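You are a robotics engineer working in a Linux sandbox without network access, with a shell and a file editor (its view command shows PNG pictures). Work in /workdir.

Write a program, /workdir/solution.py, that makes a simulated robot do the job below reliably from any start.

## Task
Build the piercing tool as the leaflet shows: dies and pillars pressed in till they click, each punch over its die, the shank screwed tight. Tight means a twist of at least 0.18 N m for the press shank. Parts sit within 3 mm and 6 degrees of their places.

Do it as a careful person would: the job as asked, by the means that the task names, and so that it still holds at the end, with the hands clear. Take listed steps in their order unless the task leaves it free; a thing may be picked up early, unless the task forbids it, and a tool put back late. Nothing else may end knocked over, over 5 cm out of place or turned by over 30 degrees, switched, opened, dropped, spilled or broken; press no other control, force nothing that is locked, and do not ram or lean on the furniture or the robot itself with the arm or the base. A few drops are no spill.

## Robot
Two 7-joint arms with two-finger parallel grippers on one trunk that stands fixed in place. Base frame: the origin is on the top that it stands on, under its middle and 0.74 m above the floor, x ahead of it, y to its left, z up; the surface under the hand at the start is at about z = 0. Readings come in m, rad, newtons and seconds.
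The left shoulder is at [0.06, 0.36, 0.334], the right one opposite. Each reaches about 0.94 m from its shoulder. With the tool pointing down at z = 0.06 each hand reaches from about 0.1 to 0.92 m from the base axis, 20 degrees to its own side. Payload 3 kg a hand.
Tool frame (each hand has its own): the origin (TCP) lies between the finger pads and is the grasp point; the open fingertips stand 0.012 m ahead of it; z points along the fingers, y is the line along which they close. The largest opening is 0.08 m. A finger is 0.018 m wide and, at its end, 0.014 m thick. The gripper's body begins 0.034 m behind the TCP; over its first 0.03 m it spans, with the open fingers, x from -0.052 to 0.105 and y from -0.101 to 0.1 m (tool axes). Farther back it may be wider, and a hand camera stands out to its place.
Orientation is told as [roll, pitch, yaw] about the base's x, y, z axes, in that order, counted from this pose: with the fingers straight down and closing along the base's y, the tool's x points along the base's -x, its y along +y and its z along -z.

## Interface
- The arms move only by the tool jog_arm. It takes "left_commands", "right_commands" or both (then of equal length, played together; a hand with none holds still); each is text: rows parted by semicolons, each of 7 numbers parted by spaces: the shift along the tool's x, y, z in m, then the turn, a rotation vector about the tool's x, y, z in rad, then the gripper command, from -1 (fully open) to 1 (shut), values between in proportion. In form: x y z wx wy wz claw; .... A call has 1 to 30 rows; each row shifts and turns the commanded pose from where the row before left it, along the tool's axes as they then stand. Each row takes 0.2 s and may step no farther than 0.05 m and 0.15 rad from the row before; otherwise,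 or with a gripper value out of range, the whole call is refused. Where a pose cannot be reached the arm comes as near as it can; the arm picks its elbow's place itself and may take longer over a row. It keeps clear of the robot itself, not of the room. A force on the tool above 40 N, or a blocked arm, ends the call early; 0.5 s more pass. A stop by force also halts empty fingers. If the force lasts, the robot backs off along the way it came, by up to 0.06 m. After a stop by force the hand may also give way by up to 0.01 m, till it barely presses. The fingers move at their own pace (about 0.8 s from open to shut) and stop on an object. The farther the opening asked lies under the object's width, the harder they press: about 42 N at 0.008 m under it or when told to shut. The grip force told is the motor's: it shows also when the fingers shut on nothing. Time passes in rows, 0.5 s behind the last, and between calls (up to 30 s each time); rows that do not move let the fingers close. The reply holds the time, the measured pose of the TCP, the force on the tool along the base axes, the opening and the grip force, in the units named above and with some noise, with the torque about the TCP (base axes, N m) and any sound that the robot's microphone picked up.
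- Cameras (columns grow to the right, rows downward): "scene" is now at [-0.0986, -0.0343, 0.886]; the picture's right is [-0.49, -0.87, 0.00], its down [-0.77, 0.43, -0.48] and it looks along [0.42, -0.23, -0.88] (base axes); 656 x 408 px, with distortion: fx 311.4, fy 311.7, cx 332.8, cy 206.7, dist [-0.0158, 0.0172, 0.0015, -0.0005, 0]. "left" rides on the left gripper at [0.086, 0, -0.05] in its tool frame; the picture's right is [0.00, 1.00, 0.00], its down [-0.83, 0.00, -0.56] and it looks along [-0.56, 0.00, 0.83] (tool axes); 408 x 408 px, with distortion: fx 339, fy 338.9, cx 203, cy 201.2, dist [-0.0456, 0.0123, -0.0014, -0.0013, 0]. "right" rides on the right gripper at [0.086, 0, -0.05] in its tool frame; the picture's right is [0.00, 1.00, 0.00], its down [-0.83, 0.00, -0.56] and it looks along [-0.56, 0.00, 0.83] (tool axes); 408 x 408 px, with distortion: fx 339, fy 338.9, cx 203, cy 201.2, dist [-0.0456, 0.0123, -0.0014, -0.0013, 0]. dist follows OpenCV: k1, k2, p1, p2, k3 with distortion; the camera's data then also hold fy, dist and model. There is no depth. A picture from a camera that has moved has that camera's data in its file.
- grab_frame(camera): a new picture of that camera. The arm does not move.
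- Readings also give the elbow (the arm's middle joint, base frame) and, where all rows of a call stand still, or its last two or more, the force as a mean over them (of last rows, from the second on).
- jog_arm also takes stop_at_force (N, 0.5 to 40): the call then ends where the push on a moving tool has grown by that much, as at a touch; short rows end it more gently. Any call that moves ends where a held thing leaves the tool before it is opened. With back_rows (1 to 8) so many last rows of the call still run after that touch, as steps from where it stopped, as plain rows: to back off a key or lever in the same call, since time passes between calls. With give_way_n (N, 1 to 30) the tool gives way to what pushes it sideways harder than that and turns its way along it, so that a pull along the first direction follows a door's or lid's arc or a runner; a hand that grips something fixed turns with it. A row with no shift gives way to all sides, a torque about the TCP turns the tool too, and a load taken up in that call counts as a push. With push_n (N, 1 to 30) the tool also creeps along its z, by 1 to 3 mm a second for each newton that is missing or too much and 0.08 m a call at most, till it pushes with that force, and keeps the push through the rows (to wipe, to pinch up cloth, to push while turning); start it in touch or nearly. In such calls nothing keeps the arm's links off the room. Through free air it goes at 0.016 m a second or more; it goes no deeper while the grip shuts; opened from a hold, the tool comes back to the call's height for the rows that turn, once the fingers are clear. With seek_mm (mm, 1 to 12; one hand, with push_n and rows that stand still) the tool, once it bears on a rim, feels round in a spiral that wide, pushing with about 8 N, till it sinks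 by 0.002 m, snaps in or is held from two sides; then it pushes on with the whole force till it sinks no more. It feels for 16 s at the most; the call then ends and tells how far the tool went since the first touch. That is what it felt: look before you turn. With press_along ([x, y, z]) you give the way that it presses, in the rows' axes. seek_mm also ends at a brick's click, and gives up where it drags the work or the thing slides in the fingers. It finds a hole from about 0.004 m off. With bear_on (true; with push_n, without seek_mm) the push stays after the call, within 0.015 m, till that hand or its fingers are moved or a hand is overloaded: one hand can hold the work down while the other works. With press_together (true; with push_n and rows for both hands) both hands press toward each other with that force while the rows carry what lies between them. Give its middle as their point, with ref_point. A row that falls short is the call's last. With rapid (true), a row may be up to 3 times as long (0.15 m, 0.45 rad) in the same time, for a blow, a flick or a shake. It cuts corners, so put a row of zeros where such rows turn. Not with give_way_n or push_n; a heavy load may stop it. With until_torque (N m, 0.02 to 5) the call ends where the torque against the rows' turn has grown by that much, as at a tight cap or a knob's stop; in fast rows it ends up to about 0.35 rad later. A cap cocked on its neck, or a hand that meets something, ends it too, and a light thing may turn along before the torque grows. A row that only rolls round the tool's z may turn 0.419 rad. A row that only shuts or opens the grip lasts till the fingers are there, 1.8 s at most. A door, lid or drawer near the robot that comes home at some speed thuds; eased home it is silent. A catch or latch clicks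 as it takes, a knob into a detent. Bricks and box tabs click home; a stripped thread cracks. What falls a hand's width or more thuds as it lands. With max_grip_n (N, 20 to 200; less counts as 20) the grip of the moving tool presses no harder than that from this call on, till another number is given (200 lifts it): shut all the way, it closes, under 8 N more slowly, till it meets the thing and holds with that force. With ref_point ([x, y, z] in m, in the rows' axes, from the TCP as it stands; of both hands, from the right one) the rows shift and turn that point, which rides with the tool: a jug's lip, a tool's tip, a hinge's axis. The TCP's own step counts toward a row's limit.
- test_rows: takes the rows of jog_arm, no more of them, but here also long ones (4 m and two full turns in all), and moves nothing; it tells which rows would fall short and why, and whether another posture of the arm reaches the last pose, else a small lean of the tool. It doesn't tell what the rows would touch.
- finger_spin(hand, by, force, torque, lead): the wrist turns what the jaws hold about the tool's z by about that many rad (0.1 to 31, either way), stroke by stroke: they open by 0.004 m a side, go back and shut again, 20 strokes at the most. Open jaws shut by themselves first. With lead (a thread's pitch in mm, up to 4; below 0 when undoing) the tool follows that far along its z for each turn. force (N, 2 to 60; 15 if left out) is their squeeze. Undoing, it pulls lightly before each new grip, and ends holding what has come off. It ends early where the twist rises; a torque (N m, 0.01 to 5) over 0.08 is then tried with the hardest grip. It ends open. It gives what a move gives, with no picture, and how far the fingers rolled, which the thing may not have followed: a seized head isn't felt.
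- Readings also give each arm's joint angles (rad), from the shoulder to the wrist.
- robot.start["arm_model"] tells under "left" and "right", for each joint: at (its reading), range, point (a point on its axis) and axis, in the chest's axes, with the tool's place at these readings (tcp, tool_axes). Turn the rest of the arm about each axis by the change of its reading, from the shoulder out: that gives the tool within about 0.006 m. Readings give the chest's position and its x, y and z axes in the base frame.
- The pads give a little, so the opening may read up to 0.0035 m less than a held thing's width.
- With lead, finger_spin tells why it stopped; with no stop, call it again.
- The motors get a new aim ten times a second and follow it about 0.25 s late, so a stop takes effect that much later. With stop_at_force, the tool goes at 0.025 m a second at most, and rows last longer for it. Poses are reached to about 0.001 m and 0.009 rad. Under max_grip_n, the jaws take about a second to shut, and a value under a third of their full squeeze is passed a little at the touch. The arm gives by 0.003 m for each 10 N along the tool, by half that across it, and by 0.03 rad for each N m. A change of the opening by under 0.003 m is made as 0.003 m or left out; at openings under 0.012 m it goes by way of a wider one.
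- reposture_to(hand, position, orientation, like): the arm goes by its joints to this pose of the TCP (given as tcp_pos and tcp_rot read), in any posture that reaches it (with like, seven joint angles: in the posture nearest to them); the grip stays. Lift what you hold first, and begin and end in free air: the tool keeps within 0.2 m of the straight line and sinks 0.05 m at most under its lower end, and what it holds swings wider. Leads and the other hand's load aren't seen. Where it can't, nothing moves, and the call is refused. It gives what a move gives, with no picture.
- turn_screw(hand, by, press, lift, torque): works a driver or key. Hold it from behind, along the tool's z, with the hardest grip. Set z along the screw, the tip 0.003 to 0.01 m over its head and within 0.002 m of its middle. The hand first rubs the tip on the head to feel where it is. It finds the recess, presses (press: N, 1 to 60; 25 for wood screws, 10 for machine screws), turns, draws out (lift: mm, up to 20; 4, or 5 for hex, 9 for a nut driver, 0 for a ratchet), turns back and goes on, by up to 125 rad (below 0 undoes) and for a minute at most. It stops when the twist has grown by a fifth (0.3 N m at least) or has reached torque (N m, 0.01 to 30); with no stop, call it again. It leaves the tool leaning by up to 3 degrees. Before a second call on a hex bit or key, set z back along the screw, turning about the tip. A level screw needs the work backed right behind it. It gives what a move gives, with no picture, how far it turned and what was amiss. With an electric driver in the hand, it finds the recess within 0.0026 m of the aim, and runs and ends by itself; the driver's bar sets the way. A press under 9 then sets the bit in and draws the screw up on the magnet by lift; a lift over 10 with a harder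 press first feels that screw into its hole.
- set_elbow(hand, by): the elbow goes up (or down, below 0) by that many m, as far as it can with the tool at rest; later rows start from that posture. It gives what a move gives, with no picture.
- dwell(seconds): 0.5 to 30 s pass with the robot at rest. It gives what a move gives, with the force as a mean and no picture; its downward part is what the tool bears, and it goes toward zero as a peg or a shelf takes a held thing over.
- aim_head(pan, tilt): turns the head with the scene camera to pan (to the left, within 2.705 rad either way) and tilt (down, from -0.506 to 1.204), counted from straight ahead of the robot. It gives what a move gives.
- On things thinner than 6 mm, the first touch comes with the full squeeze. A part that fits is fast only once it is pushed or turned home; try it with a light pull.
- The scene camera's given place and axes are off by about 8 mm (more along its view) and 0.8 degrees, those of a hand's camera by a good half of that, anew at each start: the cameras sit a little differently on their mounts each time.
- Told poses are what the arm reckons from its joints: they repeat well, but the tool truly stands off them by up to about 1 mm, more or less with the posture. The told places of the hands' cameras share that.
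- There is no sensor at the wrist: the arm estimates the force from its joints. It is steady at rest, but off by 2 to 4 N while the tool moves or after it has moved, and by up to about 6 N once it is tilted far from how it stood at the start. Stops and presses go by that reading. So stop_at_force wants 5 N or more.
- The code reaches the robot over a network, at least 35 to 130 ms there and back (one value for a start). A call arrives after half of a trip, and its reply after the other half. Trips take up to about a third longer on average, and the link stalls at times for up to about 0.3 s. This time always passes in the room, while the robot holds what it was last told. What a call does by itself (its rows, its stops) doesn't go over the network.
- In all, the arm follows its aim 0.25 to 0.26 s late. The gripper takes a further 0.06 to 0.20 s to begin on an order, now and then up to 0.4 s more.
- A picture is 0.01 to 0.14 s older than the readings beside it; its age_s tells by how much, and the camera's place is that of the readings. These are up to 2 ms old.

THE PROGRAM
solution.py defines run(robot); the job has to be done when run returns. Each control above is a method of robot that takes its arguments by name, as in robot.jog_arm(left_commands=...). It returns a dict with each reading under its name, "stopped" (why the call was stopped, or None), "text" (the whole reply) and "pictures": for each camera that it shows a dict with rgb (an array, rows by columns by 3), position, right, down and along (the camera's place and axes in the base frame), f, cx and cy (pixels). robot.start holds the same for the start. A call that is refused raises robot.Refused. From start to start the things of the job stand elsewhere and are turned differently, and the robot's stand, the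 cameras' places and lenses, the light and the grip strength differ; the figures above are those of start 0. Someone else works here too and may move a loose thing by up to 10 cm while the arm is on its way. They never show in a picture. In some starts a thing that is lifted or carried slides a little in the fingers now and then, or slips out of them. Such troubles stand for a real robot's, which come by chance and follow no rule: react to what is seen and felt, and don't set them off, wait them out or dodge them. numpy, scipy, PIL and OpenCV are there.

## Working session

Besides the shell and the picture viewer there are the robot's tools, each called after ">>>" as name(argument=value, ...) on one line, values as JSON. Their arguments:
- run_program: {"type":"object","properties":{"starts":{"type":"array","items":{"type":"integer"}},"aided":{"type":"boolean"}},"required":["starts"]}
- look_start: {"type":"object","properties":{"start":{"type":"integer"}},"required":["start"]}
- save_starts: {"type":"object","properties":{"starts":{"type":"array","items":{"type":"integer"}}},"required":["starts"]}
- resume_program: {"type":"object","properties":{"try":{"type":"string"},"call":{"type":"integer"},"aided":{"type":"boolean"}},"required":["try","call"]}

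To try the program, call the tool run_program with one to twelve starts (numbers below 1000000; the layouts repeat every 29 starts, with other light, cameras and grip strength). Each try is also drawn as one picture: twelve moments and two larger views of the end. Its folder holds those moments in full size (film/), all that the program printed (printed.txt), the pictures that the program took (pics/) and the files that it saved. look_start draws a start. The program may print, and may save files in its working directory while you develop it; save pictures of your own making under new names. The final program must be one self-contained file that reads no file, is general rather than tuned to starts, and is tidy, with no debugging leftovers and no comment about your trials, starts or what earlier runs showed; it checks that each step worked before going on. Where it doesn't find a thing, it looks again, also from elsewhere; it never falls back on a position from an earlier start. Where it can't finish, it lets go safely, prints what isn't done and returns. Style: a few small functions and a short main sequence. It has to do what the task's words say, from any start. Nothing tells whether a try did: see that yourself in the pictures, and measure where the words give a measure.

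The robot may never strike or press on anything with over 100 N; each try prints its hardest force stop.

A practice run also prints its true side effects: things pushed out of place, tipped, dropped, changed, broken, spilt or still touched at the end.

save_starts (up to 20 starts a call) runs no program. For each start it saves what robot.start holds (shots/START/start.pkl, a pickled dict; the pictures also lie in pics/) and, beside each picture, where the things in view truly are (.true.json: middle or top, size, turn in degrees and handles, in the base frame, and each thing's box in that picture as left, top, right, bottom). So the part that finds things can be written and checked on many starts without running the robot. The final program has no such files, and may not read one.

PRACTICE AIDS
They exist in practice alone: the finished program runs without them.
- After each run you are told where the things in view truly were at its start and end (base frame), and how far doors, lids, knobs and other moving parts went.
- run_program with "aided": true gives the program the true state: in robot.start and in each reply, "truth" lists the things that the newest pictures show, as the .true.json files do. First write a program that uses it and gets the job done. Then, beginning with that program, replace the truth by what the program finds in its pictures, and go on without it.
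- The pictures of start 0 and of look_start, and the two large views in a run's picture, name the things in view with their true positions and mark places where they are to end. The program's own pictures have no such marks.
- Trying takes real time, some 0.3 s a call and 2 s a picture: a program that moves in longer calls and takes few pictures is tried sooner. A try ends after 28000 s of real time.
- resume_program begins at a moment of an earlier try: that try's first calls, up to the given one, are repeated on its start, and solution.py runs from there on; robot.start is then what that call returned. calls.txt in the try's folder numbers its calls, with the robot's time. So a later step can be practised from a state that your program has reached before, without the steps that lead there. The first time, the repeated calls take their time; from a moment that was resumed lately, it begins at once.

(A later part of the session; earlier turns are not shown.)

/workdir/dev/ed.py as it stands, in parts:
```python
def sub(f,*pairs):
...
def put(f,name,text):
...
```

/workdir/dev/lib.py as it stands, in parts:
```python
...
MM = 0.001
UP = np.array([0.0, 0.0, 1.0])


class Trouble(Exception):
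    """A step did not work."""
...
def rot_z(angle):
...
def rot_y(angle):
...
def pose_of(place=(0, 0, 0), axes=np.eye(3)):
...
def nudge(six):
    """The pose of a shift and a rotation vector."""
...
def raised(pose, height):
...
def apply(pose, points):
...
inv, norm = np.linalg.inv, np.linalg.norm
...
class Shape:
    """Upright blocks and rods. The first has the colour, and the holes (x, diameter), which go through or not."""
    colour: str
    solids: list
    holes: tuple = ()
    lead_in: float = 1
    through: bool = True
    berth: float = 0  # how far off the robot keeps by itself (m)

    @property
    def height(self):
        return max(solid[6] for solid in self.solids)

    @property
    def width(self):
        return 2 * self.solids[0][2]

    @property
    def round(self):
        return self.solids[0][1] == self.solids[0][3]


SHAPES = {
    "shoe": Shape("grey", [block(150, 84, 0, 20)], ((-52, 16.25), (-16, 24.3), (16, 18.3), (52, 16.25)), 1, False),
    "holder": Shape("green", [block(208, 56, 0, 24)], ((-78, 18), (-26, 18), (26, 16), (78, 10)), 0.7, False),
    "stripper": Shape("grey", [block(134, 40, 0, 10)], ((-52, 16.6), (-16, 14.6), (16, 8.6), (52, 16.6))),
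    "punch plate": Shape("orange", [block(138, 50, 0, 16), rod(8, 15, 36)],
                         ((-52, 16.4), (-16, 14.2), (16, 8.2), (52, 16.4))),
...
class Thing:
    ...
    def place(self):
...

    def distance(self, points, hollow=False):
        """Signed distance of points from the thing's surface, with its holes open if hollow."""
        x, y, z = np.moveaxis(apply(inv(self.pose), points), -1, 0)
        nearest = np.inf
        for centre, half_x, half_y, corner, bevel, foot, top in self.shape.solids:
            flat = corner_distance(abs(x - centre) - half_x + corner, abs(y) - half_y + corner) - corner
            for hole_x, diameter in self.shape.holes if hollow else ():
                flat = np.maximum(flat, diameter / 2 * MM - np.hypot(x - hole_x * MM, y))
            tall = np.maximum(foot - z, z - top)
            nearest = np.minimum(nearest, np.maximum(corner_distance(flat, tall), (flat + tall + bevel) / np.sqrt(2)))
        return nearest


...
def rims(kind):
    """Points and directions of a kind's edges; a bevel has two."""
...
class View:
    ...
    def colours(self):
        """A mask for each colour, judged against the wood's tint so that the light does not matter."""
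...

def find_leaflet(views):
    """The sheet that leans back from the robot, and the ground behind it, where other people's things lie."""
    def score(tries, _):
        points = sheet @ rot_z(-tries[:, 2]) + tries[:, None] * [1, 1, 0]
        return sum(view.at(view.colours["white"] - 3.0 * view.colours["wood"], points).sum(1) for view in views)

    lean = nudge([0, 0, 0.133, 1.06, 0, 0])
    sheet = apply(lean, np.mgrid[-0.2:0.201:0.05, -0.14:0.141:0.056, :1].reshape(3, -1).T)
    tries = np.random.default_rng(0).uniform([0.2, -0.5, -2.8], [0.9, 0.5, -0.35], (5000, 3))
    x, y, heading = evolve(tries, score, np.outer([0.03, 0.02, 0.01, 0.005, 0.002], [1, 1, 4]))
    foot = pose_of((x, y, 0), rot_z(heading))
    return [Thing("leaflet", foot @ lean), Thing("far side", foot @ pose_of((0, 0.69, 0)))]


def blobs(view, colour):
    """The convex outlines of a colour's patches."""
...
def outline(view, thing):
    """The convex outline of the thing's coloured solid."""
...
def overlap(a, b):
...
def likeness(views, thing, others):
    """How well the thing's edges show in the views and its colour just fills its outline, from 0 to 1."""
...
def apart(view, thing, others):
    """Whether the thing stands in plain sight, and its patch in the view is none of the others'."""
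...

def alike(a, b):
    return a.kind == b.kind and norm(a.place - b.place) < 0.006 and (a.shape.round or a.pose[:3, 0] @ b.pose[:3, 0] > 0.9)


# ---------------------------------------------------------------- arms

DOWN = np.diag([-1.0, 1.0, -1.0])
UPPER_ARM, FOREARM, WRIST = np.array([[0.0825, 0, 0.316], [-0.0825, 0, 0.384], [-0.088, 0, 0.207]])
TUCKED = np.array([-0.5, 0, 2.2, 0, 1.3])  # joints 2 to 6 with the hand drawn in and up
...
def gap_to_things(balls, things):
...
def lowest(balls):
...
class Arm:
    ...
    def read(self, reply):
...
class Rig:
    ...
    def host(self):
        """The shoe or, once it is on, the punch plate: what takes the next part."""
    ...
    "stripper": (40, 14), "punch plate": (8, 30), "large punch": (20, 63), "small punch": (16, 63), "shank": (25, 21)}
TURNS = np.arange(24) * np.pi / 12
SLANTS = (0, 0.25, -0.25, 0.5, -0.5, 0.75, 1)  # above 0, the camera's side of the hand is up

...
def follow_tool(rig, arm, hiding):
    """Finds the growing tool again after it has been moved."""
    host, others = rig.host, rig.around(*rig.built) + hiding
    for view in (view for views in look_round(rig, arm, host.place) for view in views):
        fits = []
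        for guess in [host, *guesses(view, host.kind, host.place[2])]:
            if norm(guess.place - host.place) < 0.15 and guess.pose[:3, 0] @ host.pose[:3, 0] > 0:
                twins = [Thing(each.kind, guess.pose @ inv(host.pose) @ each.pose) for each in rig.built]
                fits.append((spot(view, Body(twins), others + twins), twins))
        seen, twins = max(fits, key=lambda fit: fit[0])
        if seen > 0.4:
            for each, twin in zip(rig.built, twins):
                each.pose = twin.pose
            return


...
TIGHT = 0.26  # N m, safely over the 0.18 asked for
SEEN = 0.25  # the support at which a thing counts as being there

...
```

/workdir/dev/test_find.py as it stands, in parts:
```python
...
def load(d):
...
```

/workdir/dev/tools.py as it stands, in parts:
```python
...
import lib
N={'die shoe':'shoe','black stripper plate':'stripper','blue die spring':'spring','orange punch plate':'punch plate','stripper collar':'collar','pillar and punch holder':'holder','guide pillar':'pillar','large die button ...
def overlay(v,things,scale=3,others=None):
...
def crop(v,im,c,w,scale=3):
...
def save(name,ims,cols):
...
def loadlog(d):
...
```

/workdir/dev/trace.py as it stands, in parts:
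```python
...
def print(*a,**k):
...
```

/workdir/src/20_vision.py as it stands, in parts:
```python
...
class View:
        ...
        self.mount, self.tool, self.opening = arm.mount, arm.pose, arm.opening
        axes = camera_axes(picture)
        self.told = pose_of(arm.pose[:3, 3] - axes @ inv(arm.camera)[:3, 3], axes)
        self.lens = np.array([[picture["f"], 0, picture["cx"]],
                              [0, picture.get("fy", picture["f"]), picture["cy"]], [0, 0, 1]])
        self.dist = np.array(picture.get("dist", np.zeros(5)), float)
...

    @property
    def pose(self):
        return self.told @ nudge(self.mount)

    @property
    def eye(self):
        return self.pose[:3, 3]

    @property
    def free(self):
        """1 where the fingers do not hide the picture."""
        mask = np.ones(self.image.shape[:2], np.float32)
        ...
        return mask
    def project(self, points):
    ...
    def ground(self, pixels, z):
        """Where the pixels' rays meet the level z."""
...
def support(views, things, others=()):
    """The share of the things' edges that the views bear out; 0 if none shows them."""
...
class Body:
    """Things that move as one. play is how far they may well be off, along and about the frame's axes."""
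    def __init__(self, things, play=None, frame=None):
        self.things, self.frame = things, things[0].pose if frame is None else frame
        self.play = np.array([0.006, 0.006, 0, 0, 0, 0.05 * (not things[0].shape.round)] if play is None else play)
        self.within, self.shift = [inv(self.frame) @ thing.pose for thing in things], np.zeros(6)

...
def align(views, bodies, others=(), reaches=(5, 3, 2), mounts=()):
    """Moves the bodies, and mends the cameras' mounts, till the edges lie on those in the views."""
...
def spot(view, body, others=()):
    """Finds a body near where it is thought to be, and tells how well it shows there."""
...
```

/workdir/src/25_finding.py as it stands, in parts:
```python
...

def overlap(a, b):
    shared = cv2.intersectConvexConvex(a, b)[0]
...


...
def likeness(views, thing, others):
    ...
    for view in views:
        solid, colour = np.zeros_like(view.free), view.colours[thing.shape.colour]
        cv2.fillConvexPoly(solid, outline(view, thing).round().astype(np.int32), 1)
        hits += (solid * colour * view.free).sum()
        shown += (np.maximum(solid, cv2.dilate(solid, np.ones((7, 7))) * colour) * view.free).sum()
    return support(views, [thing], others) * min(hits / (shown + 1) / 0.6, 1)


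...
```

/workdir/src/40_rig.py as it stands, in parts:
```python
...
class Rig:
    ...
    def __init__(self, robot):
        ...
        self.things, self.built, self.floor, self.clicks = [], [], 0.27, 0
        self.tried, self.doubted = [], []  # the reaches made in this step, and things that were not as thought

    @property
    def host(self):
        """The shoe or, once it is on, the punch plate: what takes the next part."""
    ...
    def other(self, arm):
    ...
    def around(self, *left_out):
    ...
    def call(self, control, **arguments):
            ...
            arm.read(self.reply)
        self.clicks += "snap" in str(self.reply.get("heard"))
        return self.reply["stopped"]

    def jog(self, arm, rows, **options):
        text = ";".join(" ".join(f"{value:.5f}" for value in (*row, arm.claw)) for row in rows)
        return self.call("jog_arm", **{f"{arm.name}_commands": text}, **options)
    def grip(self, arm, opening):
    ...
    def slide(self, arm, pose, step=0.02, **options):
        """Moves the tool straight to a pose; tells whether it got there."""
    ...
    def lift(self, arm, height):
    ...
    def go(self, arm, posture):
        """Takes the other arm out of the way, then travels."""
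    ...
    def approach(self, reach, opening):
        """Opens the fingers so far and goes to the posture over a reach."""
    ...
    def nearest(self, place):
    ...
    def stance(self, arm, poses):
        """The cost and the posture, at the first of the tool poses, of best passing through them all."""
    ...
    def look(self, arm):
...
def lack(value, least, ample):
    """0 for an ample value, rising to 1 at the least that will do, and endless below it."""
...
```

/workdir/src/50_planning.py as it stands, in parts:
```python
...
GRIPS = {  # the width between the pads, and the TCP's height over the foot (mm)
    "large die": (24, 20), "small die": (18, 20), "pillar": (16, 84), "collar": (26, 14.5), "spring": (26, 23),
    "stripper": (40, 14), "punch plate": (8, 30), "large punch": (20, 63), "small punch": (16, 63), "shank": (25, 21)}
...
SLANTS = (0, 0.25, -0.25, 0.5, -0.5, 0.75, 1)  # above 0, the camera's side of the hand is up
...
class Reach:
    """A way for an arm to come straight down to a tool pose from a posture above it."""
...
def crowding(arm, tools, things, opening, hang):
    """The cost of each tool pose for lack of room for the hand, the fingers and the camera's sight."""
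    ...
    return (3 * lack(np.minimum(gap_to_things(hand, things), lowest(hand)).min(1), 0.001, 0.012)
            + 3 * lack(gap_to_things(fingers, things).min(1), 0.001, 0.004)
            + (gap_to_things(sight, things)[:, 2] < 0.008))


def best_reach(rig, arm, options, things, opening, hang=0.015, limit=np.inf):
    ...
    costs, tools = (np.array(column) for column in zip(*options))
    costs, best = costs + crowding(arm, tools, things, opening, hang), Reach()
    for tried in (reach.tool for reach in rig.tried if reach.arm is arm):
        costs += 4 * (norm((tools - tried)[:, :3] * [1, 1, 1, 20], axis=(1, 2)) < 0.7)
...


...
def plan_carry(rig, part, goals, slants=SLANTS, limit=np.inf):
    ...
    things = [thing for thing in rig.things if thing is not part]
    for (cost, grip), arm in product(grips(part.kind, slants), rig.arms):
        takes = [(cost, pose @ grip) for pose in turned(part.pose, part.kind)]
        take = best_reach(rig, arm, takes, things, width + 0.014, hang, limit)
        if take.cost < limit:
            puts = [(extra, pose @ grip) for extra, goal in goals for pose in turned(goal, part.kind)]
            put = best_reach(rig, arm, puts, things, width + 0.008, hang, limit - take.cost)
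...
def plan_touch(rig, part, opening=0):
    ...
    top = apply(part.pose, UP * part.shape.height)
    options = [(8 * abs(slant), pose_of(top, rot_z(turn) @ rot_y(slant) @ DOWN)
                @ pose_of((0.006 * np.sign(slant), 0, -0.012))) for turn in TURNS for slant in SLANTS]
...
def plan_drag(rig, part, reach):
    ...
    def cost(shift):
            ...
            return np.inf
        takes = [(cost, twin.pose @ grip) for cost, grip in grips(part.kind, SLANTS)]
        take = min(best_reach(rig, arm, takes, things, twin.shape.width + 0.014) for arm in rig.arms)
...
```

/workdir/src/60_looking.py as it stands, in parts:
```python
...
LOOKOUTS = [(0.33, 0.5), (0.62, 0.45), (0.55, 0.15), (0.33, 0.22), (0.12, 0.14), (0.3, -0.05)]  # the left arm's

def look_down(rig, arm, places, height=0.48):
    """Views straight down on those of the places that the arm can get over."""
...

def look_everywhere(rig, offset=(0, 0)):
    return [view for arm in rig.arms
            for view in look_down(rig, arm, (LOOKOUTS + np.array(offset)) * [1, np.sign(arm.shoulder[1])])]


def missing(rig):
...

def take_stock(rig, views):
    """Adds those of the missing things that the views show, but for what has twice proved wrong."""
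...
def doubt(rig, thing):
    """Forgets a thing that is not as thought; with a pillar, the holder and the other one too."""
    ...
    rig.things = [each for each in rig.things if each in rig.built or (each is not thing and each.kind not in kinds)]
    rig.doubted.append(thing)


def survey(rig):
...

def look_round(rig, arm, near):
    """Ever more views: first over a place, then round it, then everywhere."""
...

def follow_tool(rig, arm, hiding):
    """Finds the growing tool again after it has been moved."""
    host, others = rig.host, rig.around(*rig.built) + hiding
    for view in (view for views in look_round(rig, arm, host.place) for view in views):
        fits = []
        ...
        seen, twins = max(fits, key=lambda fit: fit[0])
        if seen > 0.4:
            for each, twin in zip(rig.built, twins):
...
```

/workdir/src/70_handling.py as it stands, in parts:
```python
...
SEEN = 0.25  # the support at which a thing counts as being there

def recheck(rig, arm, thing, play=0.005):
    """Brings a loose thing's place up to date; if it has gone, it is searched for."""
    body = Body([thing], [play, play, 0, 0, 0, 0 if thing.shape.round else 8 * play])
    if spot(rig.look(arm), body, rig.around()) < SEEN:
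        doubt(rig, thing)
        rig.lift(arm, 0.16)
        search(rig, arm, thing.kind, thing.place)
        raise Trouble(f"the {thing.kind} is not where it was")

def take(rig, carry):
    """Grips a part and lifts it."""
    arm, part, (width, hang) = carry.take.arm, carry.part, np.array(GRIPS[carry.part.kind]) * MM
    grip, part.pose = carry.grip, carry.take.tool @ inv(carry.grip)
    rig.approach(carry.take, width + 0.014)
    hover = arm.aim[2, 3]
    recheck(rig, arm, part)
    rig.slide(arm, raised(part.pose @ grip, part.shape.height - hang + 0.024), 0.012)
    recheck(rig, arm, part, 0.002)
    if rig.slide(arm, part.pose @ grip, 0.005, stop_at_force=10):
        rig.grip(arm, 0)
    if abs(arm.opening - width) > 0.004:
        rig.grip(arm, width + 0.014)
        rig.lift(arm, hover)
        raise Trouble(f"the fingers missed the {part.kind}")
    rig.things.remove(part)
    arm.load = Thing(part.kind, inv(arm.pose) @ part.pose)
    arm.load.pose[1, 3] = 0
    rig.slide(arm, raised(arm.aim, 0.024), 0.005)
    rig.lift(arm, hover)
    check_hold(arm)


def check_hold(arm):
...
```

```bash
cd /workdir/dev && python3 - <<'EOF'
from ed import *
sub('10_shapes.py','''    berth: float = 0  # how far off the robot keeps by itself (m)
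''','''    berth: float = 0  # how far off the robot keeps by itself (m)
''','''    def distance(self, points''','''    @property
    def lying(self):
        return abs(self.pose[2, 2]) < 0.5

    @property
    def headed(self):
        """Whether a turn about the vertical shows."""
        return self.lying or not self.shape.round

    def distance(self, points''')
sub('20_vision.py','''        self.things, self.frame = things, things[0].pose if frame is None else frame
        self.play = np.array([0.006, 0.006, 0, 0, 0, 0.05 * (not things[0].shape.round)] if play is None else play)
''','''        self.things, self.frame = things, pose_of(things[0].middle) if frame is None else frame
        self.play = np.array([0.006, 0.006, 0, 0, 0, 0.15 * things[0].headed] if play is None else play)
''')
put('25_finding.py','guesses','''
def resting(kind, tilt):
    """The pose of a thing that rests on the top at a tilt, with its coloured solid over the origin."""
    axes, centre = rot_y(tilt), SHAPES[kind].solids[0][5:].mean()
    return pose_of((-axes[0, 2] * centre, 0, -(rims(kind)[:, :3] @ axes[2]).min()), axes)


def guesses(view, kind, rest):
    """Ways for a thing to rest like this, somewhere, so that it explains a patch of its colour."""
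    shape, found = SHAPES[kind], []
    height = apply(rest, UP * shape.solids[0][5:].mean())[2]
    for blob in blobs(view, shape.colour):
        centre, sides, angle = cv2.minAreaRect(view.ground(blob, height)[:, :2].astype(np.float32))
        turns = TURNS if Thing(kind, rest).lying else [0] if shape.round else [0, np.pi]
        heading = np.radians(angle + 90 * (sides[1] > sides[0]))
        things = [Thing(kind, pose_of((*centre, 0), rot_z(heading + turn)) @ rest) for turn in turns]
        things = [thing for thing in things if overlap(outline(view, thing), blob) > 0.45]
        found += things if len(things) < 4 else sorted(things, key=lambda thing: -support([view], [thing]))[:4]
    return found
''')
put('25_finding.py','find','''
def find(views, kinds, known, fallen=False):
    """All things of these kinds that the views show besides the known ones, the surest first."""
    found, rests = [], [(kind, np.eye(4)) for kind in kinds if fallen or kind != "pillar"]
    rests += [(kind, resting(kind, TOPPLED[kind])) for kind in kinds if fallen and kind in TOPPLED]
    for view, (kind, rest) in product(views, rests):
        for thing in (thing for thing in guesses(view, kind, rest) if apart(view, thing, known)):
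            align([view], [Body([thing])], known, (8, 4, 2))
            if likeness([view], thing, known) > 0.25 and not any(alike(thing, each[1]) for each in found):
                align(views, [Body([thing])], known, (6, 3))
                found.append((likeness(views, thing, known), thing, view))
    chosen = [];find.all=found
    for score, thing, view in sorted(found, key=lambda each: -each[0]):
        if score > 0.28 and apart(view, thing, chosen):
            chosen.append(thing)
            thing.score = score
    return chosen
''')
put('25_finding.py','alike','''
def alike(a, b):
    axis = 2 if a.shape.round else 0
    return a.kind == b.kind and norm(a.place - b.place) < 0.006 and a.pose[:3, axis] @ b.pose[:3, axis] > 0.9
''')
sub('25_finding.py','''def find_leaflet(''','''TOPPLED = {"large die": 1.571, "small die": 1.571, "pillar": 1.571, "spring": 1.571, "large punch": 1.513,
           "small punch": 1.494}  # the tilt of a part that has fallen over


def find_leaflet(''')
sub('50_planning.py','''TURNS = np.arange(24) * np.pi / 12
''','')
sub('10_shapes.py','''UP = np.array([0.0, 0.0, 1.0])
''','''UP = np.array([0.0, 0.0, 1.0])
TURNS = np.arange(24) * np.pi / 12
''')
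sub('60_looking.py','guesses(view, host.kind, host.place[2])','guesses(view, host.kind, pose_of(UP * host.place[2]))')
sub('70_handling.py','SEEN = 0.25','SEEN = 0.33')
EOF
cd ..; cat src/*.py > dev/lib.py
cat > dev/test_fallen.py <<'EOF'
from tools import *
import re
ims=[]
for d in sys.argv[1:]:
    L=loadlog(d);txt=open(f'/workdir/runs/{d}/trace.txt').read();fallen=[]
    for k,p,n in re.findall(r'DROP (.*?) \[(.*?)\] view (\d+)',txt):
        p=np.array(p.split(),float)/1e3;e=L[int(n)+1];v=e['v'];drops=[np.array(q.split(),float)/1e3 for q in re.findall(r'DROP .*? \[(.*?)\]',txt)]
        known=e['F']+[t for t in e['T'] if min(norm(t.place-q) for q in drops)>.002]+fallen
        t0=time.time();got=find([v],[k],known,True);o=''
        for s,t,_ in sorted(find.all,key=lambda x:-x[0])[:4]:
            c=[x for x in e['truth'] if N.get(x['name'])==k] or [dict(centre=[9,9,9],tilt=0)];x=min(c,key=lambda x:norm(np.array(x['centre'])-t.middle))
            o+=' | %.2f %s/%d e%.0f h%.0f'%(s,'L' if t.lying else 'U',x['tilt'],norm(np.array(x['centre'])-t.middle)*1e3,np.degrees(np.arctan2(t.pose[1,2],t.pose[0,2])))
        print(d[9:],'%-11s %.1fs'%(k,time.time()-t0),o)
        fallen+=got[:1]
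        if got and got[0].lying: ims.append(crop(v,overlay(v,got[:1],3),got[0].middle,130))
save('/workdir/tmp/o.png',ims,6)
EOF
python3 dev/test_fallen.py 021_start30 021_start37 021_start52
```

```text
30 large die   0.5s  | 0.88 U/0 e1 h0 | 0.50 L/0 e2 h-73 | 0.50 L/0 e2 h107 | 0.41 L/0 e2 h50
30 small die   0.2s  | 0.84 L/90 e1 h-81 | 0.84 L/90 e1 h99 | 0.82 L/90 e1 h8 | 0.82 L/90 e1 h-172
30 pillar      0.0s 
30 pillar      0.2s  | 0.51 L/90 e1 h74 | 0.48 L/90 e2 h-105 | 0.27 L/90 e5 h62
30 collar      0.1s  | 0.71 U/180 e1 h0
30 spring      0.3s  | 0.83 U/0 e0 h0 | 0.49 L/0 e3 h-152 | 0.45 L/0 e4 h-64 | 0.45 L/0 e4 h30
30 spring      0.3s  | 0.77 L/90 e1 h-173 | 0.77 L/90 e1 h8 | 0.59 U/90 e1 h0
30 large punch 0.3s  | 0.62 L/87 e2 h128 | 0.59 L/87 e1 h131 | 0.38 L/87 e30 h-158 | 0.37 L/87 e15 h166
30 small punch 0.3s  | 0.68 L/86 e1 h18 | 0.60 L/86 e51 h-166 | 0.55 L/86 e1 h24 | 0.50 L/86 e50 h-132
30 shank       0.1s  | 0.72 U/0 e0 h0
30 punch plate 0.2s  | 0.82 U/0 e0 h0 | 0.59 U/0 e0 h0
37 large die   0.2s  | 0.81 L/90 e1 h-165 | 0.80 L/90 e1 h15 | 0.54 U/90 e3 h0
37 small die   0.3s  | 0.90 U/0 e1 h0 | 0.52 L/0 e1 h172 | 0.49 L/0 e1 h-9 | 0.49 L/0 e2 h-128
37 pillar      0.3s  | 0.44 L/90 e1 h-0 | 0.41 L/90 e0 h179 | 0.33 L/90 e4 h11 | 0.29 L/90 e1 h-168
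37 pillar      0.0s 
37 collar      0.0s  | 0.82 U/180 e1 h0
37 spring      0.2s  | 0.83 L/90 e1 h82 | 0.83 L/90 e1 h-97 | 0.66 U/90 e2 h0
37 spring      0.2s  | 0.88 L/90 e0 h160 | 0.88 L/90 e0 h-20 | 0.52 U/90 e2 h0
37 large punch 0.3s  | 0.58 L/87 e0 h-121 | 0.58 L/87 e3 h-115 | 0.43 L/87 e6 h-135 | 0.32 L/87 e30 h-50
37 small punch 0.3s  | 0.72 L/86 e1 h11 | 0.71 L/86 e4 h4 | 0.58 L/86 e4 h20 | 0.34 U/86 e53 h0
37 stripper    0.2s  | 0.71 U/0 e0 h0 | 0.52 U/0 e0 h0
37 punch plate 0.2s  | 0.82 U/0 e1 h0 | 0.58 U/0 e1 h0
52 large die   0.4s  | 0.74 L/90 e1 h174 | 0.73 L/90 e1 h-6 | 0.46 U/90 e3 h0
52 small die   0.6s  | 0.75 L/40 e4 h-180 | 0.74 L/40 e4 h0 | 0.61 L/40 e4 h-82 | 0.61 L/40 e4 h98
52 pillar      0.2s  | 0.48 L/90 e2 h104 | 0.45 L/90 e1 h-73
52 pillar      0.3s  | 0.54 L/90 e2 h152 | 0.51 L/90 e2 h-30 | 0.36 U/90 e89 h0
52 collar      0.1s  | 0.64 U/0 e1 h0
52 spring      0.3s  | 0.80 U/0 e1 h0 | 0.49 L/0 e3 h-107 | 0.48 L/0 e3 h72
52 spring      0.3s  | 0.81 U/0 e1 h0 | 0.37 L/0 e1 h-163 | 0.37 L/0 e1 h15 | 0.33 L/0 e4 h-11
52 large punch 0.3s  | 0.61 L/87 e0 h73 | 0.57 L/87 e5 h64 | 0.48 L/87 e7 h86 | 0.44 L/87 e10 h90
52 small punch 0.3s  | 0.71 L/86 e1 h27 | 0.52 L/86 e5 h20 | 0.46 L/86 e7 h16
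52 shank       0.1s  | 0.67 U/0 e1 h0
52 stripper    0.2s  | 0.75 U/0 e0 h0 | 0.52 U/0 e0 h0
52 punch plate 0.2s  | 0.81 U/0 e0 h0 | 0.59 U/0 e0 h0
```

View /workdir/tmp/o.png

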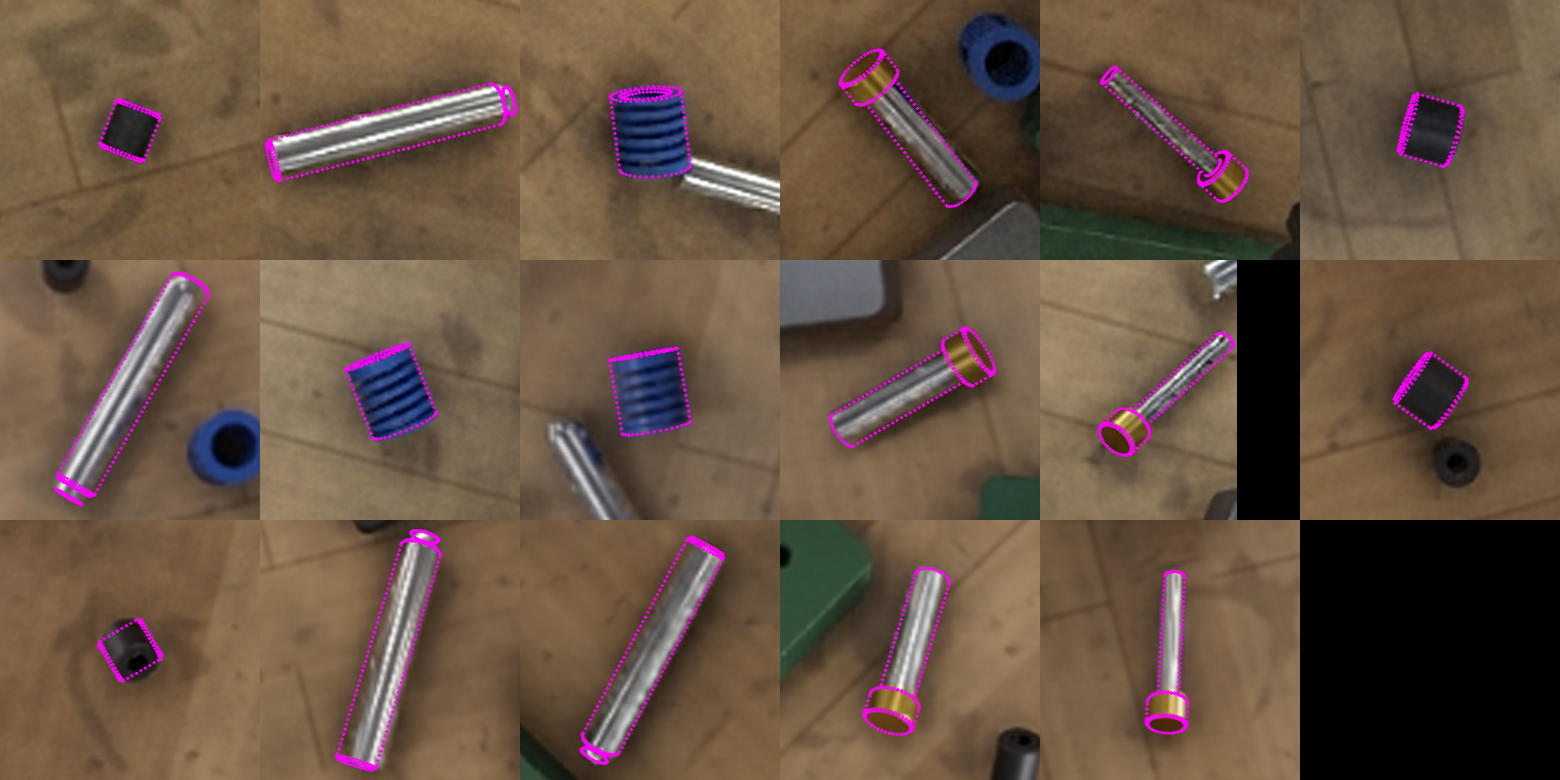

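```bash
cd /workdir && cat > tmp/a2.py <<'EOF'
import sys,re;sys.path[:0]=['dev']
from tools import *
ims=[]
for d in ('021_start30','021_start37','021_start52'):
    L=loadlog(d)
    for i,e in enumerate(L):
        for t in e['truth']:
            v=e['v'];c=np.array(t['centre'])
            if t['name']=='guide pillar' and t['tilt']>80 and norm(v.eye-c)<.3 and abs(v.project(c)-203).max()<150:
                print(d,i,t['centre'],t['yaw'],round(norm(v.eye-c),2))
                ims.append(cv2.putText(np.ascontiguousarray(crop(v,overlay(v,[],2.4),c,190,2.4)),d[9:]+' %d'%i,(3,16),0,.6,(255,255,0),2))
save('tmp/o.png',ims[:12],4)
EOF
python3 tmp/a2.py
```

```text
021_start30 45 [0.58, 0.192, 0.008] 76.0 0.13
021_start30 50 [0.508, 0.611, 0.008] 164.0 0.26
021_start37 32 [0.294, -0.32, 0.008] 90.0 0.2
021_start37 33 [0.294, -0.32, 0.008] 90.0 0.13
021_start37 48 [0.289, -0.035, 0.008] -12.0 0.2
021_start37 49 [0.289, -0.035, 0.008] -12.0 0.13
021_start52 52 [0.178, 0.002, 0.008] -164.0 0.26
021_start52 54 [0.178, 0.002, 0.008] -164.0 0.27
```

View /workdir/tmp/o.png

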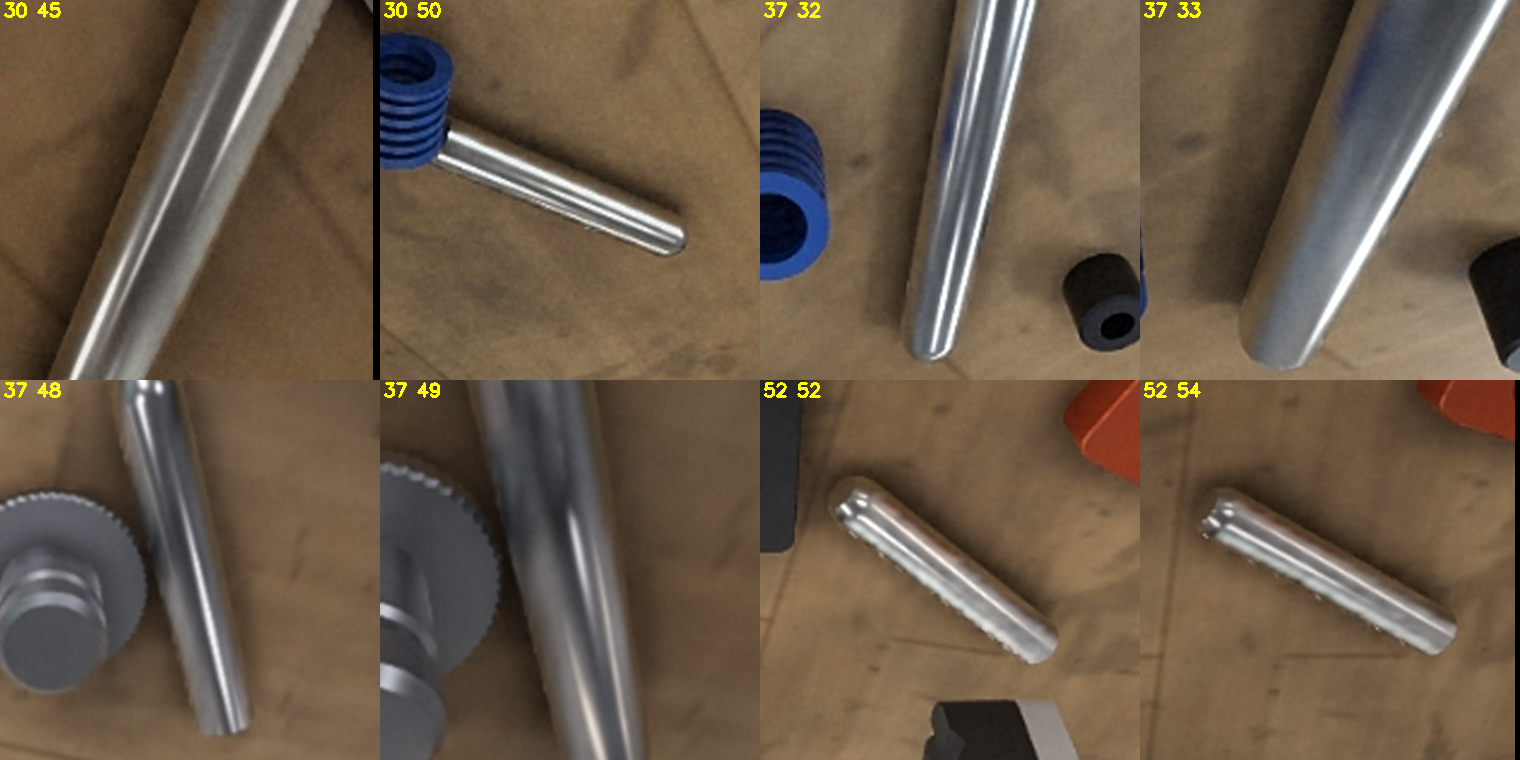

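```bash
cd /workdir/dev && python3 - <<'EOF'
from ed import *
sub('10_shapes.py','''    @property
    def lying(self):''','''    @property
    def top(self):
        return apply(self.pose, rims(self.kind)[:, :3])[:, 2].max()

    @property
    def reversed(self):
        """The pose with the ends changed over."""
        return self.pose @ pose_of(UP * self.shape.height, DOWN)

    @property
    def lying(self):''','''TURNS =''','''DOWN = np.diag([-1.0, 1.0, -1.0])
TURNS =''')
sub('30_arm.py','''DOWN = np.diag([-1.0, 1.0, -1.0])
''','')
put('25_finding.py','blobs','''
def blobs(view, colour, known):
    """The convex outlines of a colour's patches, but for the known things."""
    mask = (view.colours[colour] * view.free).astype(np.uint8)
    for thing in (thing for thing in known if thing.shape.colour == colour and thing.top < view.eye[2]):
        cv2.fillConvexPoly(mask, outline(view, thing).round().astype(np.int32), 0)
    mask = cv2.morphologyEx(mask, cv2.MORPH_CLOSE, np.ones((3, 3)))
    outlines = cv2.findContours(mask, cv2.RETR_EXTERNAL, cv2.CHAIN_APPROX_SIMPLE)[0]
    return [cv2.convexHull(each).astype(np.float32) for each in outlines if cv2.contourArea(each) > 20]
''')
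sub('25_finding.py','def guesses(view, kind, rest):','def guesses(view, kind, rest, known=()):','blobs(view, shape.colour):','blobs(view, shape.colour, known):',
'guesses(view, kind, rest) if','guesses(view, kind, rest, known) if')
EOF
cd ..; cat src/*.py > dev/lib.py; python3 dev/test_fallen.py 021_start30 021_start37 021_start52 | grep -E "pillar|die"; cat dev/test_find.py; time python3 dev/test_find.py 0 2 7 13 16 47
```

```text
30 large die   0.4s  | 0.88 U/0 e1 h0 | 0.50 L/0 e2 h-73 | 0.50 L/0 e2 h107 | 0.41 L/0 e2 h50
30 small die   0.4s  | 0.84 L/90 e1 h-81 | 0.84 L/90 e1 h99 | 0.82 L/90 e1 h8 | 0.82 L/90 e1 h-172
30 pillar      0.0s 
30 pillar      0.4s  | 0.51 L/90 e1 h74 | 0.48 L/90 e2 h-105 | 0.27 L/90 e5 h62
37 large die   0.9s  | 0.81 L/90 e1 h-165 | 0.80 L/90 e1 h15 | 0.54 L/90 e176 h13 | 0.54 U/90 e3 h0
37 small die   0.4s  | 0.90 U/0 e1 h0 | 0.52 L/0 e1 h172 | 0.49 L/0 e1 h-9 | 0.49 L/0 e2 h-128
37 pillar      0.5s  | 0.44 L/90 e1 h-0 | 0.41 L/90 e0 h179 | 0.33 L/90 e4 h11 | 0.29 L/90 e1 h-168
37 pillar      0.1s 
52 large die   0.6s  | 0.74 L/90 e1 h174 | 0.73 L/90 e1 h-6 | 0.46 U/90 e3 h0
52 small die   0.4s  | 0.75 L/40 e4 h-180 | 0.74 L/40 e4 h0 | 0.61 L/40 e4 h-82 | 0.61 L/40 e4 h98
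52 pillar      0.2s  | 0.48 L/90 e2 h104 | 0.45 L/90 e1 h-73
52 pillar      0.2s  | 0.54 L/90 e2 h152 | 0.51 L/90 e2 h-30 | 0.36 U/90 e89 h0
from tools import *
def load(d):
    if d.isdigit(): V,M,tr=survey(int(d));return V,true_things(tr)
    L=loadlog(d);L=[e for e in L[:12] if not e['things']];M={'left':np.zeros(6),'right':np.zeros(6)};T={}
    for e in L:
        e['v'].mount=M[e['h']]
        for t in true_things(e['truth'] or []): T[t.kind,*(t.place*100).round()]=t
    return [e['v'] for e in L],list(T.values())
if __name__=='__main__':
  for s in sys.argv[1:]:
    t0=time.time();V,T=load(s);F=FRAME+find_leaflet(V)
    calibrate(V,find(V,["shoe","punch plate","holder"],F),F)
    out=[];bad=[];found=find(V,KINDS,F)
    for t in found:
        d=min([norm((t.place-u.place)[:2])+(not t.shape.round and t.kind!='stripper' and t.pose[:3,0]@u.pose[:3,0]<0)*.1 for u in T if u.kind==t.kind]+[9])
        (out if d<.005 or t.kind=='holder' else bad).append('%s %.2f'%(t.kind,t.score))
    H=[t for t in found if t.kind=='holder'][:1];P=[]
    for h in H: P=[round(float(support(V,[Thing('pillar',h.pose@pose_of((x*MM,0,.005)))],F+found)),2) for x,_ in h.shape.holes]
    print(s,len(out),*out[-4:],'| BAD',*bad,'| pil',P,'%.0fs'%(time.time()-t0),flush=True)
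0 13 small punch 0.72 large punch 0.71 collar 0.69 shank 0.64 | BAD large die 0.29 | pil [0.65, 0.6, 0.13, 0.04] 26s
2 13 collar 0.64 shank 0.63 collar 0.60 large punch 0.52 | BAD | pil [0.66, 0.56, 0.12, 0.08] 28s
7 13 collar 0.75 small die 0.69 collar 0.65 shank 0.59 | BAD | pil [0.62, 0.64, 0.13, 0.06] 25s
13 13 collar 0.66 shank 0.61 large punch 0.57 small punch 0.50 | BAD | pil [0.59, 0.59, 0.07, 0.03] 24s
16 13 stripper 0.70 collar 0.68 collar 0.68 shank 0.61 | BAD | pil [0.64, 0.64, 0.19, 0.04] 22s
47 13 small punch 0.66 collar 0.64 spring 0.61 collar 0.55 | BAD | pil [0.69, 0.68, 0.12, 0.07] 22s
real	2m28.203s
user	2m26.200s
sys	0m4.250s
```

```bash
cd /workdir && cat > tmp/a2.py <<'EOF'
import sys,re;sys.path[:0]=['dev']
from tools import *
ims=[]
for d,i in (('021_start30',23),('021_start37',15),('021_start37',53)):
    L=loadlog(d);e=L[i];v=e['v'];known=e['F']+e['T']
    im=v.rgb.copy();m=np.repeat(v.colours['grey'][...,None]*255,3,2).astype(np.uint8)
    for t in known:
        if t.shape.colour=='grey' and t.top<v.eye[2]: cv2.polylines(m,[outline(v,t).round().astype(np.int32)],True,(255,0,0))
    ims+=[im,m]
save('tmp/o.png',ims[::2]+ims[1::2],3)
EOF
python3 tmp/a2.py
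```

```text
(no output)
```

View /workdir/tmp/o.png

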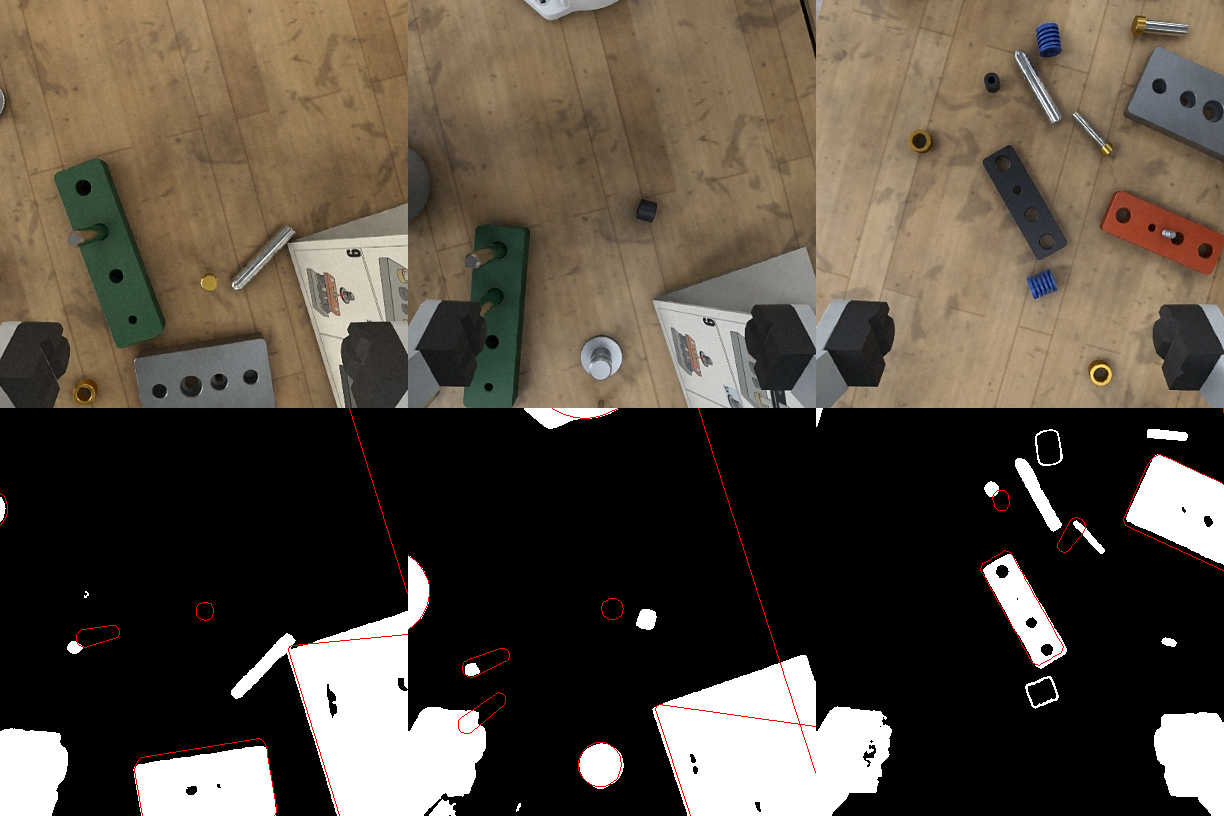

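```bash
cd /workdir/dev && python3 - <<'EOF'
from ed import *
put('25_finding.py','blobs','''
def blobs(view, colour, known):
    """The convex outlines of a colour's patches, away from the known things."""
    taken = [cover(view, thing, 9) for thing in known if thing.shape.colour == colour and thing.top < view.eye[2]]
    mask = (view.colours[colour] * view.free * (sum(taken) == 0)).astype(np.uint8)
    mask = cv2.morphologyEx(mask, cv2.MORPH_CLOSE, np.ones((3, 3)))
    outlines = cv2.findContours(mask, cv2.RETR_EXTERNAL, cv2.CHAIN_APPROX_SIMPLE)[0]
    return [cv2.convexHull(each).astype(np.float32) for each in outlines if cv2.contourArea(each) > 20]
''')
sub('25_finding.py','''def overlap(a, b):''','''def cover(view, thing, spread=1):
    """The mask of what lies within the outline, drawn with a pen so many pixels wide."""
    mask = cv2.fillConvexPoly(np.zeros(view.image.shape[:2], np.uint8), outline(view, thing).round().astype(np.int32), 1)
    return cv2.dilate(mask, np.ones((spread, spread)))


def overlap(a, b):''','''        solid, colour = np.zeros_like(view.free), view.colours[thing.shape.colour]
        cv2.fillConvexPoly(solid, outline(view, thing).round().astype(np.int32), 1)
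''','''        solid, colour = cover(view, thing), view.colours[thing.shape.colour]
''','cv2.dilate(solid, np.ones((7, 7))) * colour','cover(view, thing, 7) * colour','score > 0.28','score > SEEN','known) > 0.25 and','known) > 0.3 and')
sub('70_handling.py','''SEEN = 0.33  # the support at which a thing counts as being there
''','')
sub('25_finding.py','''TOPPLED = {"large die": 1.571, "small die": 1.571, "pillar": 1.571, "spring": 1.571, "large punch": 1.513,
           "small punch": 1.494}  # the tilt of a part that has fallen over
''','''SEEN = 0.33  # the support at which a thing counts as being there
TOPPLED = {  # the tilt of a part that has fallen over, and how far from its foot it is then gripped (mm)
    "large die": (1.571, 23), "small die": (1.571, 23), "pillar": (1.571, 60), "spring": (1.571, 25),
    "large punch": (1.513, 60), "small punch": (1.494, 60)}
''','TOPPLED[kind])','TOPPLED[kind][0])')

# planning
put('50_planning.py','turned','''
def turned(kind, pose):
    """A thing's pose, and all those that look the same."""
    thing = Thing(kind, pose)
    ends = [pose, thing.reversed][:1 + (thing.lying and len(thing.shape.solids) == 1)]
    return [end @ pose_of(axes=rot_z(turn)) for end in ends for turn in (TURNS if thing.shape.round else [0])]
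''')
put('50_planning.py','grips','''
def grips(part, slants):
    """Poses of the tool in the part's frame. A lying part is taken from the side, so that it can be stood up."""
    width, height = GRIPS[part.kind]
    if part.lying:
        return [pose_of(np.array([np.sign(slant) * (16 - width / 2), 0, TOPPLED[part.kind][1]]) * MM, rot_y(slant) @ DOWN)
                for slant in (1.07, 1.32, 1.57, -0.7, -0.9)]
    turns = {"stripper": TURNS[::12], "punch plate": TURNS[::2]}.get(part.kind, [0])
    return [pose_of(UP * (height + 6 * abs(slant)) * MM, rot_z(turn) @ rot_y(slant) @ DOWN)
            for slant, turn in product(slants, turns)]
''')
sub('50_planning.py','''    for (cost, grip), arm in product(grips(part.kind, slants), rig.arms):
        takes = [(cost, pose @ grip) for pose in turned(part.pose, part.kind)]''','''    for grip, arm in product(grips(part, slants), rig.arms):
        takes = [(0, pose @ grip) for pose in turned(part.kind, part.pose)]''','turned(goal, part.kind)','turned(part.kind, goal)',
'''    costs, best = costs + crowding(arm, tools, things, opening, hang), Reach()
''','''    slants, best = np.arccos(np.clip(-tools[:, 2, 2], -1, 1)), Reach()
    costs = costs + 2.5 * slants + crowding(arm, tools, things, opening, hang)
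''','''3 * lack(gap_to_things(fingers, things).min(1), 0.001, 0.004)''','''3 * lack(np.minimum(gap_to_things(fingers, things), lowest(fingers) + 0.001).min(1), 0.001, 0.004)''',
'(8 * abs(slant), pose_of(top','(5.5 * abs(slant), pose_of(top','''[(cost, twin.pose @ grip) for cost, grip in grips(part.kind, SLANTS)]''','''[(0, twin.pose @ grip) for grip in grips(part, SLANTS)]''')

# looking
put('60_looking.py','look_down','''
def look_at(rig, arm, place, distance, tilt=0, turns=TURNS[::2]):
    """A list with one view of a place, at a tilt from straight down; empty if the arm can't get there."""
    back = nudge([0, 0, 0, tilt, 0, 0]) @ pose_of(-UP * distance) @ inv(arm.camera)
    stances = [rig.stance(arm, [pose_of(place, rot_z(turn) @ DOWN) @ back]) for turn in turns]
    cost, posture = min(stances, key=lambda stance: stance[0])
    with suppress(Trouble):
        if cost < np.inf:
            rig.go(arm, posture)
            return [rig.look(arm)]
    return []


def look_closely(rig, place, *how):
    """The same with the nearer arm, or else with the other."""
    arm = rig.nearest(place)
    return look_at(rig, arm, place, *how) or look_at(rig, rig.other(arm), place, *how)
''')
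put('60_looking.py','look_everywhere','''
def look_everywhere(rig, offset=(0, 0)):
    return [view for arm in rig.arms for x, y in LOOKOUTS + np.array(offset)
            for view in look_at(rig, arm, (x, y * np.sign(arm.shoulder[1]), 0), 0.48)]
''')
put('60_looking.py','take_stock','''
def take_stock(rig, views, fallen=False):
    """Adds those of the missing things that the views show, but for what has twice proved wrong."""
    def add(thing):
        if thing.kind in missing(rig) and sum(alike(thing, each) for each in rig.doubted) < 2:
            rig.things.append(thing)

    for thing in find(views, {"holder"} & set(missing(rig)), rig.around()):
        add(thing)
    for holder, (x, _) in product([thing for thing in rig.things if thing.kind == "holder"], SHAPES["holder"].holes):
        pillar = Thing("pillar", holder.pose @ pose_of((x * MM, 0, 0.005)))
        if not any(alike(pillar, thing) for thing in rig.things) and support(views, [pillar], rig.around()) > SEEN:
            add(pillar)
    for thing in find(views, missing(rig), rig.around(), fallen):
        add(thing)
''')
sub('60_looking.py','''    rig.doubted.append(thing)
''','''    rig.doubted.append(thing)
    rig.lost = thing.place
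''')
put('60_looking.py','look_round','''
def look_round(rig, near):
    """Ever more views, never twice from the same side: first over a place, then round it, then everywhere."""
    turn = rig.dice.uniform(0, 2 * np.pi)
    for offset in [0.02 * rot_z(turn)[:, 0], *0.12 * rot_z(turn + TURNS[::8])[..., 0]]:
        yield look_closely(rig, near * [1, 1, 0] + offset, 0.42)
    yield look_everywhere(rig, 0.04 * rot_z(turn)[:2, 0])
''')
put('60_looking.py','search','''
def search(rig, kind):
    """Looks for a lost part till it is found. In the end all is told anew, in case it was taken for another."""
    views = []
    for more in look_round(rig, rig.lost):
        views += more
        take_stock(rig, views, fallen=True)
        if kind not in missing(rig):
            break
    else:
        rig.things, rig.doubted = list(rig.built), []
        take_stock(rig, views, fallen=True)
    for part in [thing for thing in rig.things if thing.kind == kind and thing.lying]:
        inspect(rig, part)
    if kind in missing(rig):
        raise Trouble(f"the {kind} is nowhere to be seen")


def inspect(rig, part):
    """Makes sure, from close by, which way a fallen part lies."""
    views = look_closely(rig, part.middle, 0.24) + look_closely(rig, part.middle, 0.24, 0.6)
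    for found in find(views, [part.kind], rig.around(part), fallen=True):
        if norm(found.middle - part.middle) < 0.06:
            part.pose = found.pose
            break
''')
sub('60_looking.py','def follow_tool(rig, arm, hiding):','def follow_tool(rig):','rig.around(*rig.built) + hiding','rig.around(*rig.built)','look_round(rig, arm, host.place)','look_round(rig, host.place)','if seen > 0.4:','if seen > 0.45:')
sub('40_rig.py','''        self.tried, self.doubted = [], []  # the reaches made in this step, and things that were not as thought
''','''        self.tried, self.doubted = [], []  # the reaches made in this step, and things that were not as thought
        self.lost = np.array([0.4, 0, 0])  # where the step's part was last known to be
        self.dice = np.random.default_rng(0)
''')

# handling
put('70_handling.py','recheck','''
def recheck(rig, arm, thing, play=0.005):
    """Brings a loose thing's place up to date, or forgets it if it has gone."""
    if spot(rig.look(arm), Body([thing], [play, play, 0, 0, 0, 8 * play * thing.headed]), rig.around()) < SEEN:
        doubt(rig, thing)
        raise Trouble(f"the {thing.kind} is not where it was")
''')
put('70_handling.py','take','''
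def take(rig, carry):
    """Grips a part and lifts it."""
    arm, part, width = carry.take.arm, carry.part, GRIPS[carry.part.kind][0] * MM
    grip, part.pose = carry.grip, carry.take.tool @ inv(carry.grip)
    rig.approach(carry.take, width + 0.014)
    hover = arm.aim[2, 3]
    recheck(rig, arm, part)
    rig.slide(arm, raised(part.pose @ grip, part.top + 0.026 - carry.take.tool[2, 3]), 0.012)
    recheck(rig, arm, part, 0.002)
    if rig.slide(arm, part.pose @ grip, 0.005, stop_at_force=10):
        rig.grip(arm, 0)
    if abs(arm.opening - width) > 0.004:
        rig.grip(arm, width + 0.014)
        rig.lift(arm, hover)
        doubt(rig, part)
        raise Trouble(f"the fingers missed the {part.kind}")
    rig.things.remove(part)
    arm.load = Thing(part.kind, inv(arm.pose) @ part.pose)
    arm.load.pose[1, 3] = 0
    rig.slide(arm, raised(arm.aim, 0.024), 0.005)
    rig.lift(arm, hover)
''')
put('70_handling.py','check_hold','')
sub('40_rig.py','''        self.clicks += "snap" in str(self.reply.get("heard"))
''','''        self.clicks += "snap" in str(self.reply.get("heard"))
        for arm in (arm for arm in self.arms if arm.load and arm.opening < 0.004):
            kind, arm.load, arm.aim, self.lost = arm.load.kind, None, arm.pose, arm.pose[:3, 3]
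            raise Slip(f"the {kind} slipped out")
''')
EOF
grep -n "suppress(Trouble)\|except Trouble" ../src/*.py
```

```text
../src/40_rig.py:76:        except Trouble:
../src/60_looking.py:13:    with suppress(Trouble):
../src/60_looking.py:143:        with suppress(Trouble):
../src/70_handling.py:134:    with suppress(Trouble):
../src/70_handling.py:146:        with suppress(Trouble):
../src/70_handling.py:209:    with suppress(Trouble):
../src/70_handling.py:212:        with suppress(Trouble):
../src/80_job.py:101:        except Trouble as trouble:
../src/80_job.py:113:    except Trouble as trouble:
```

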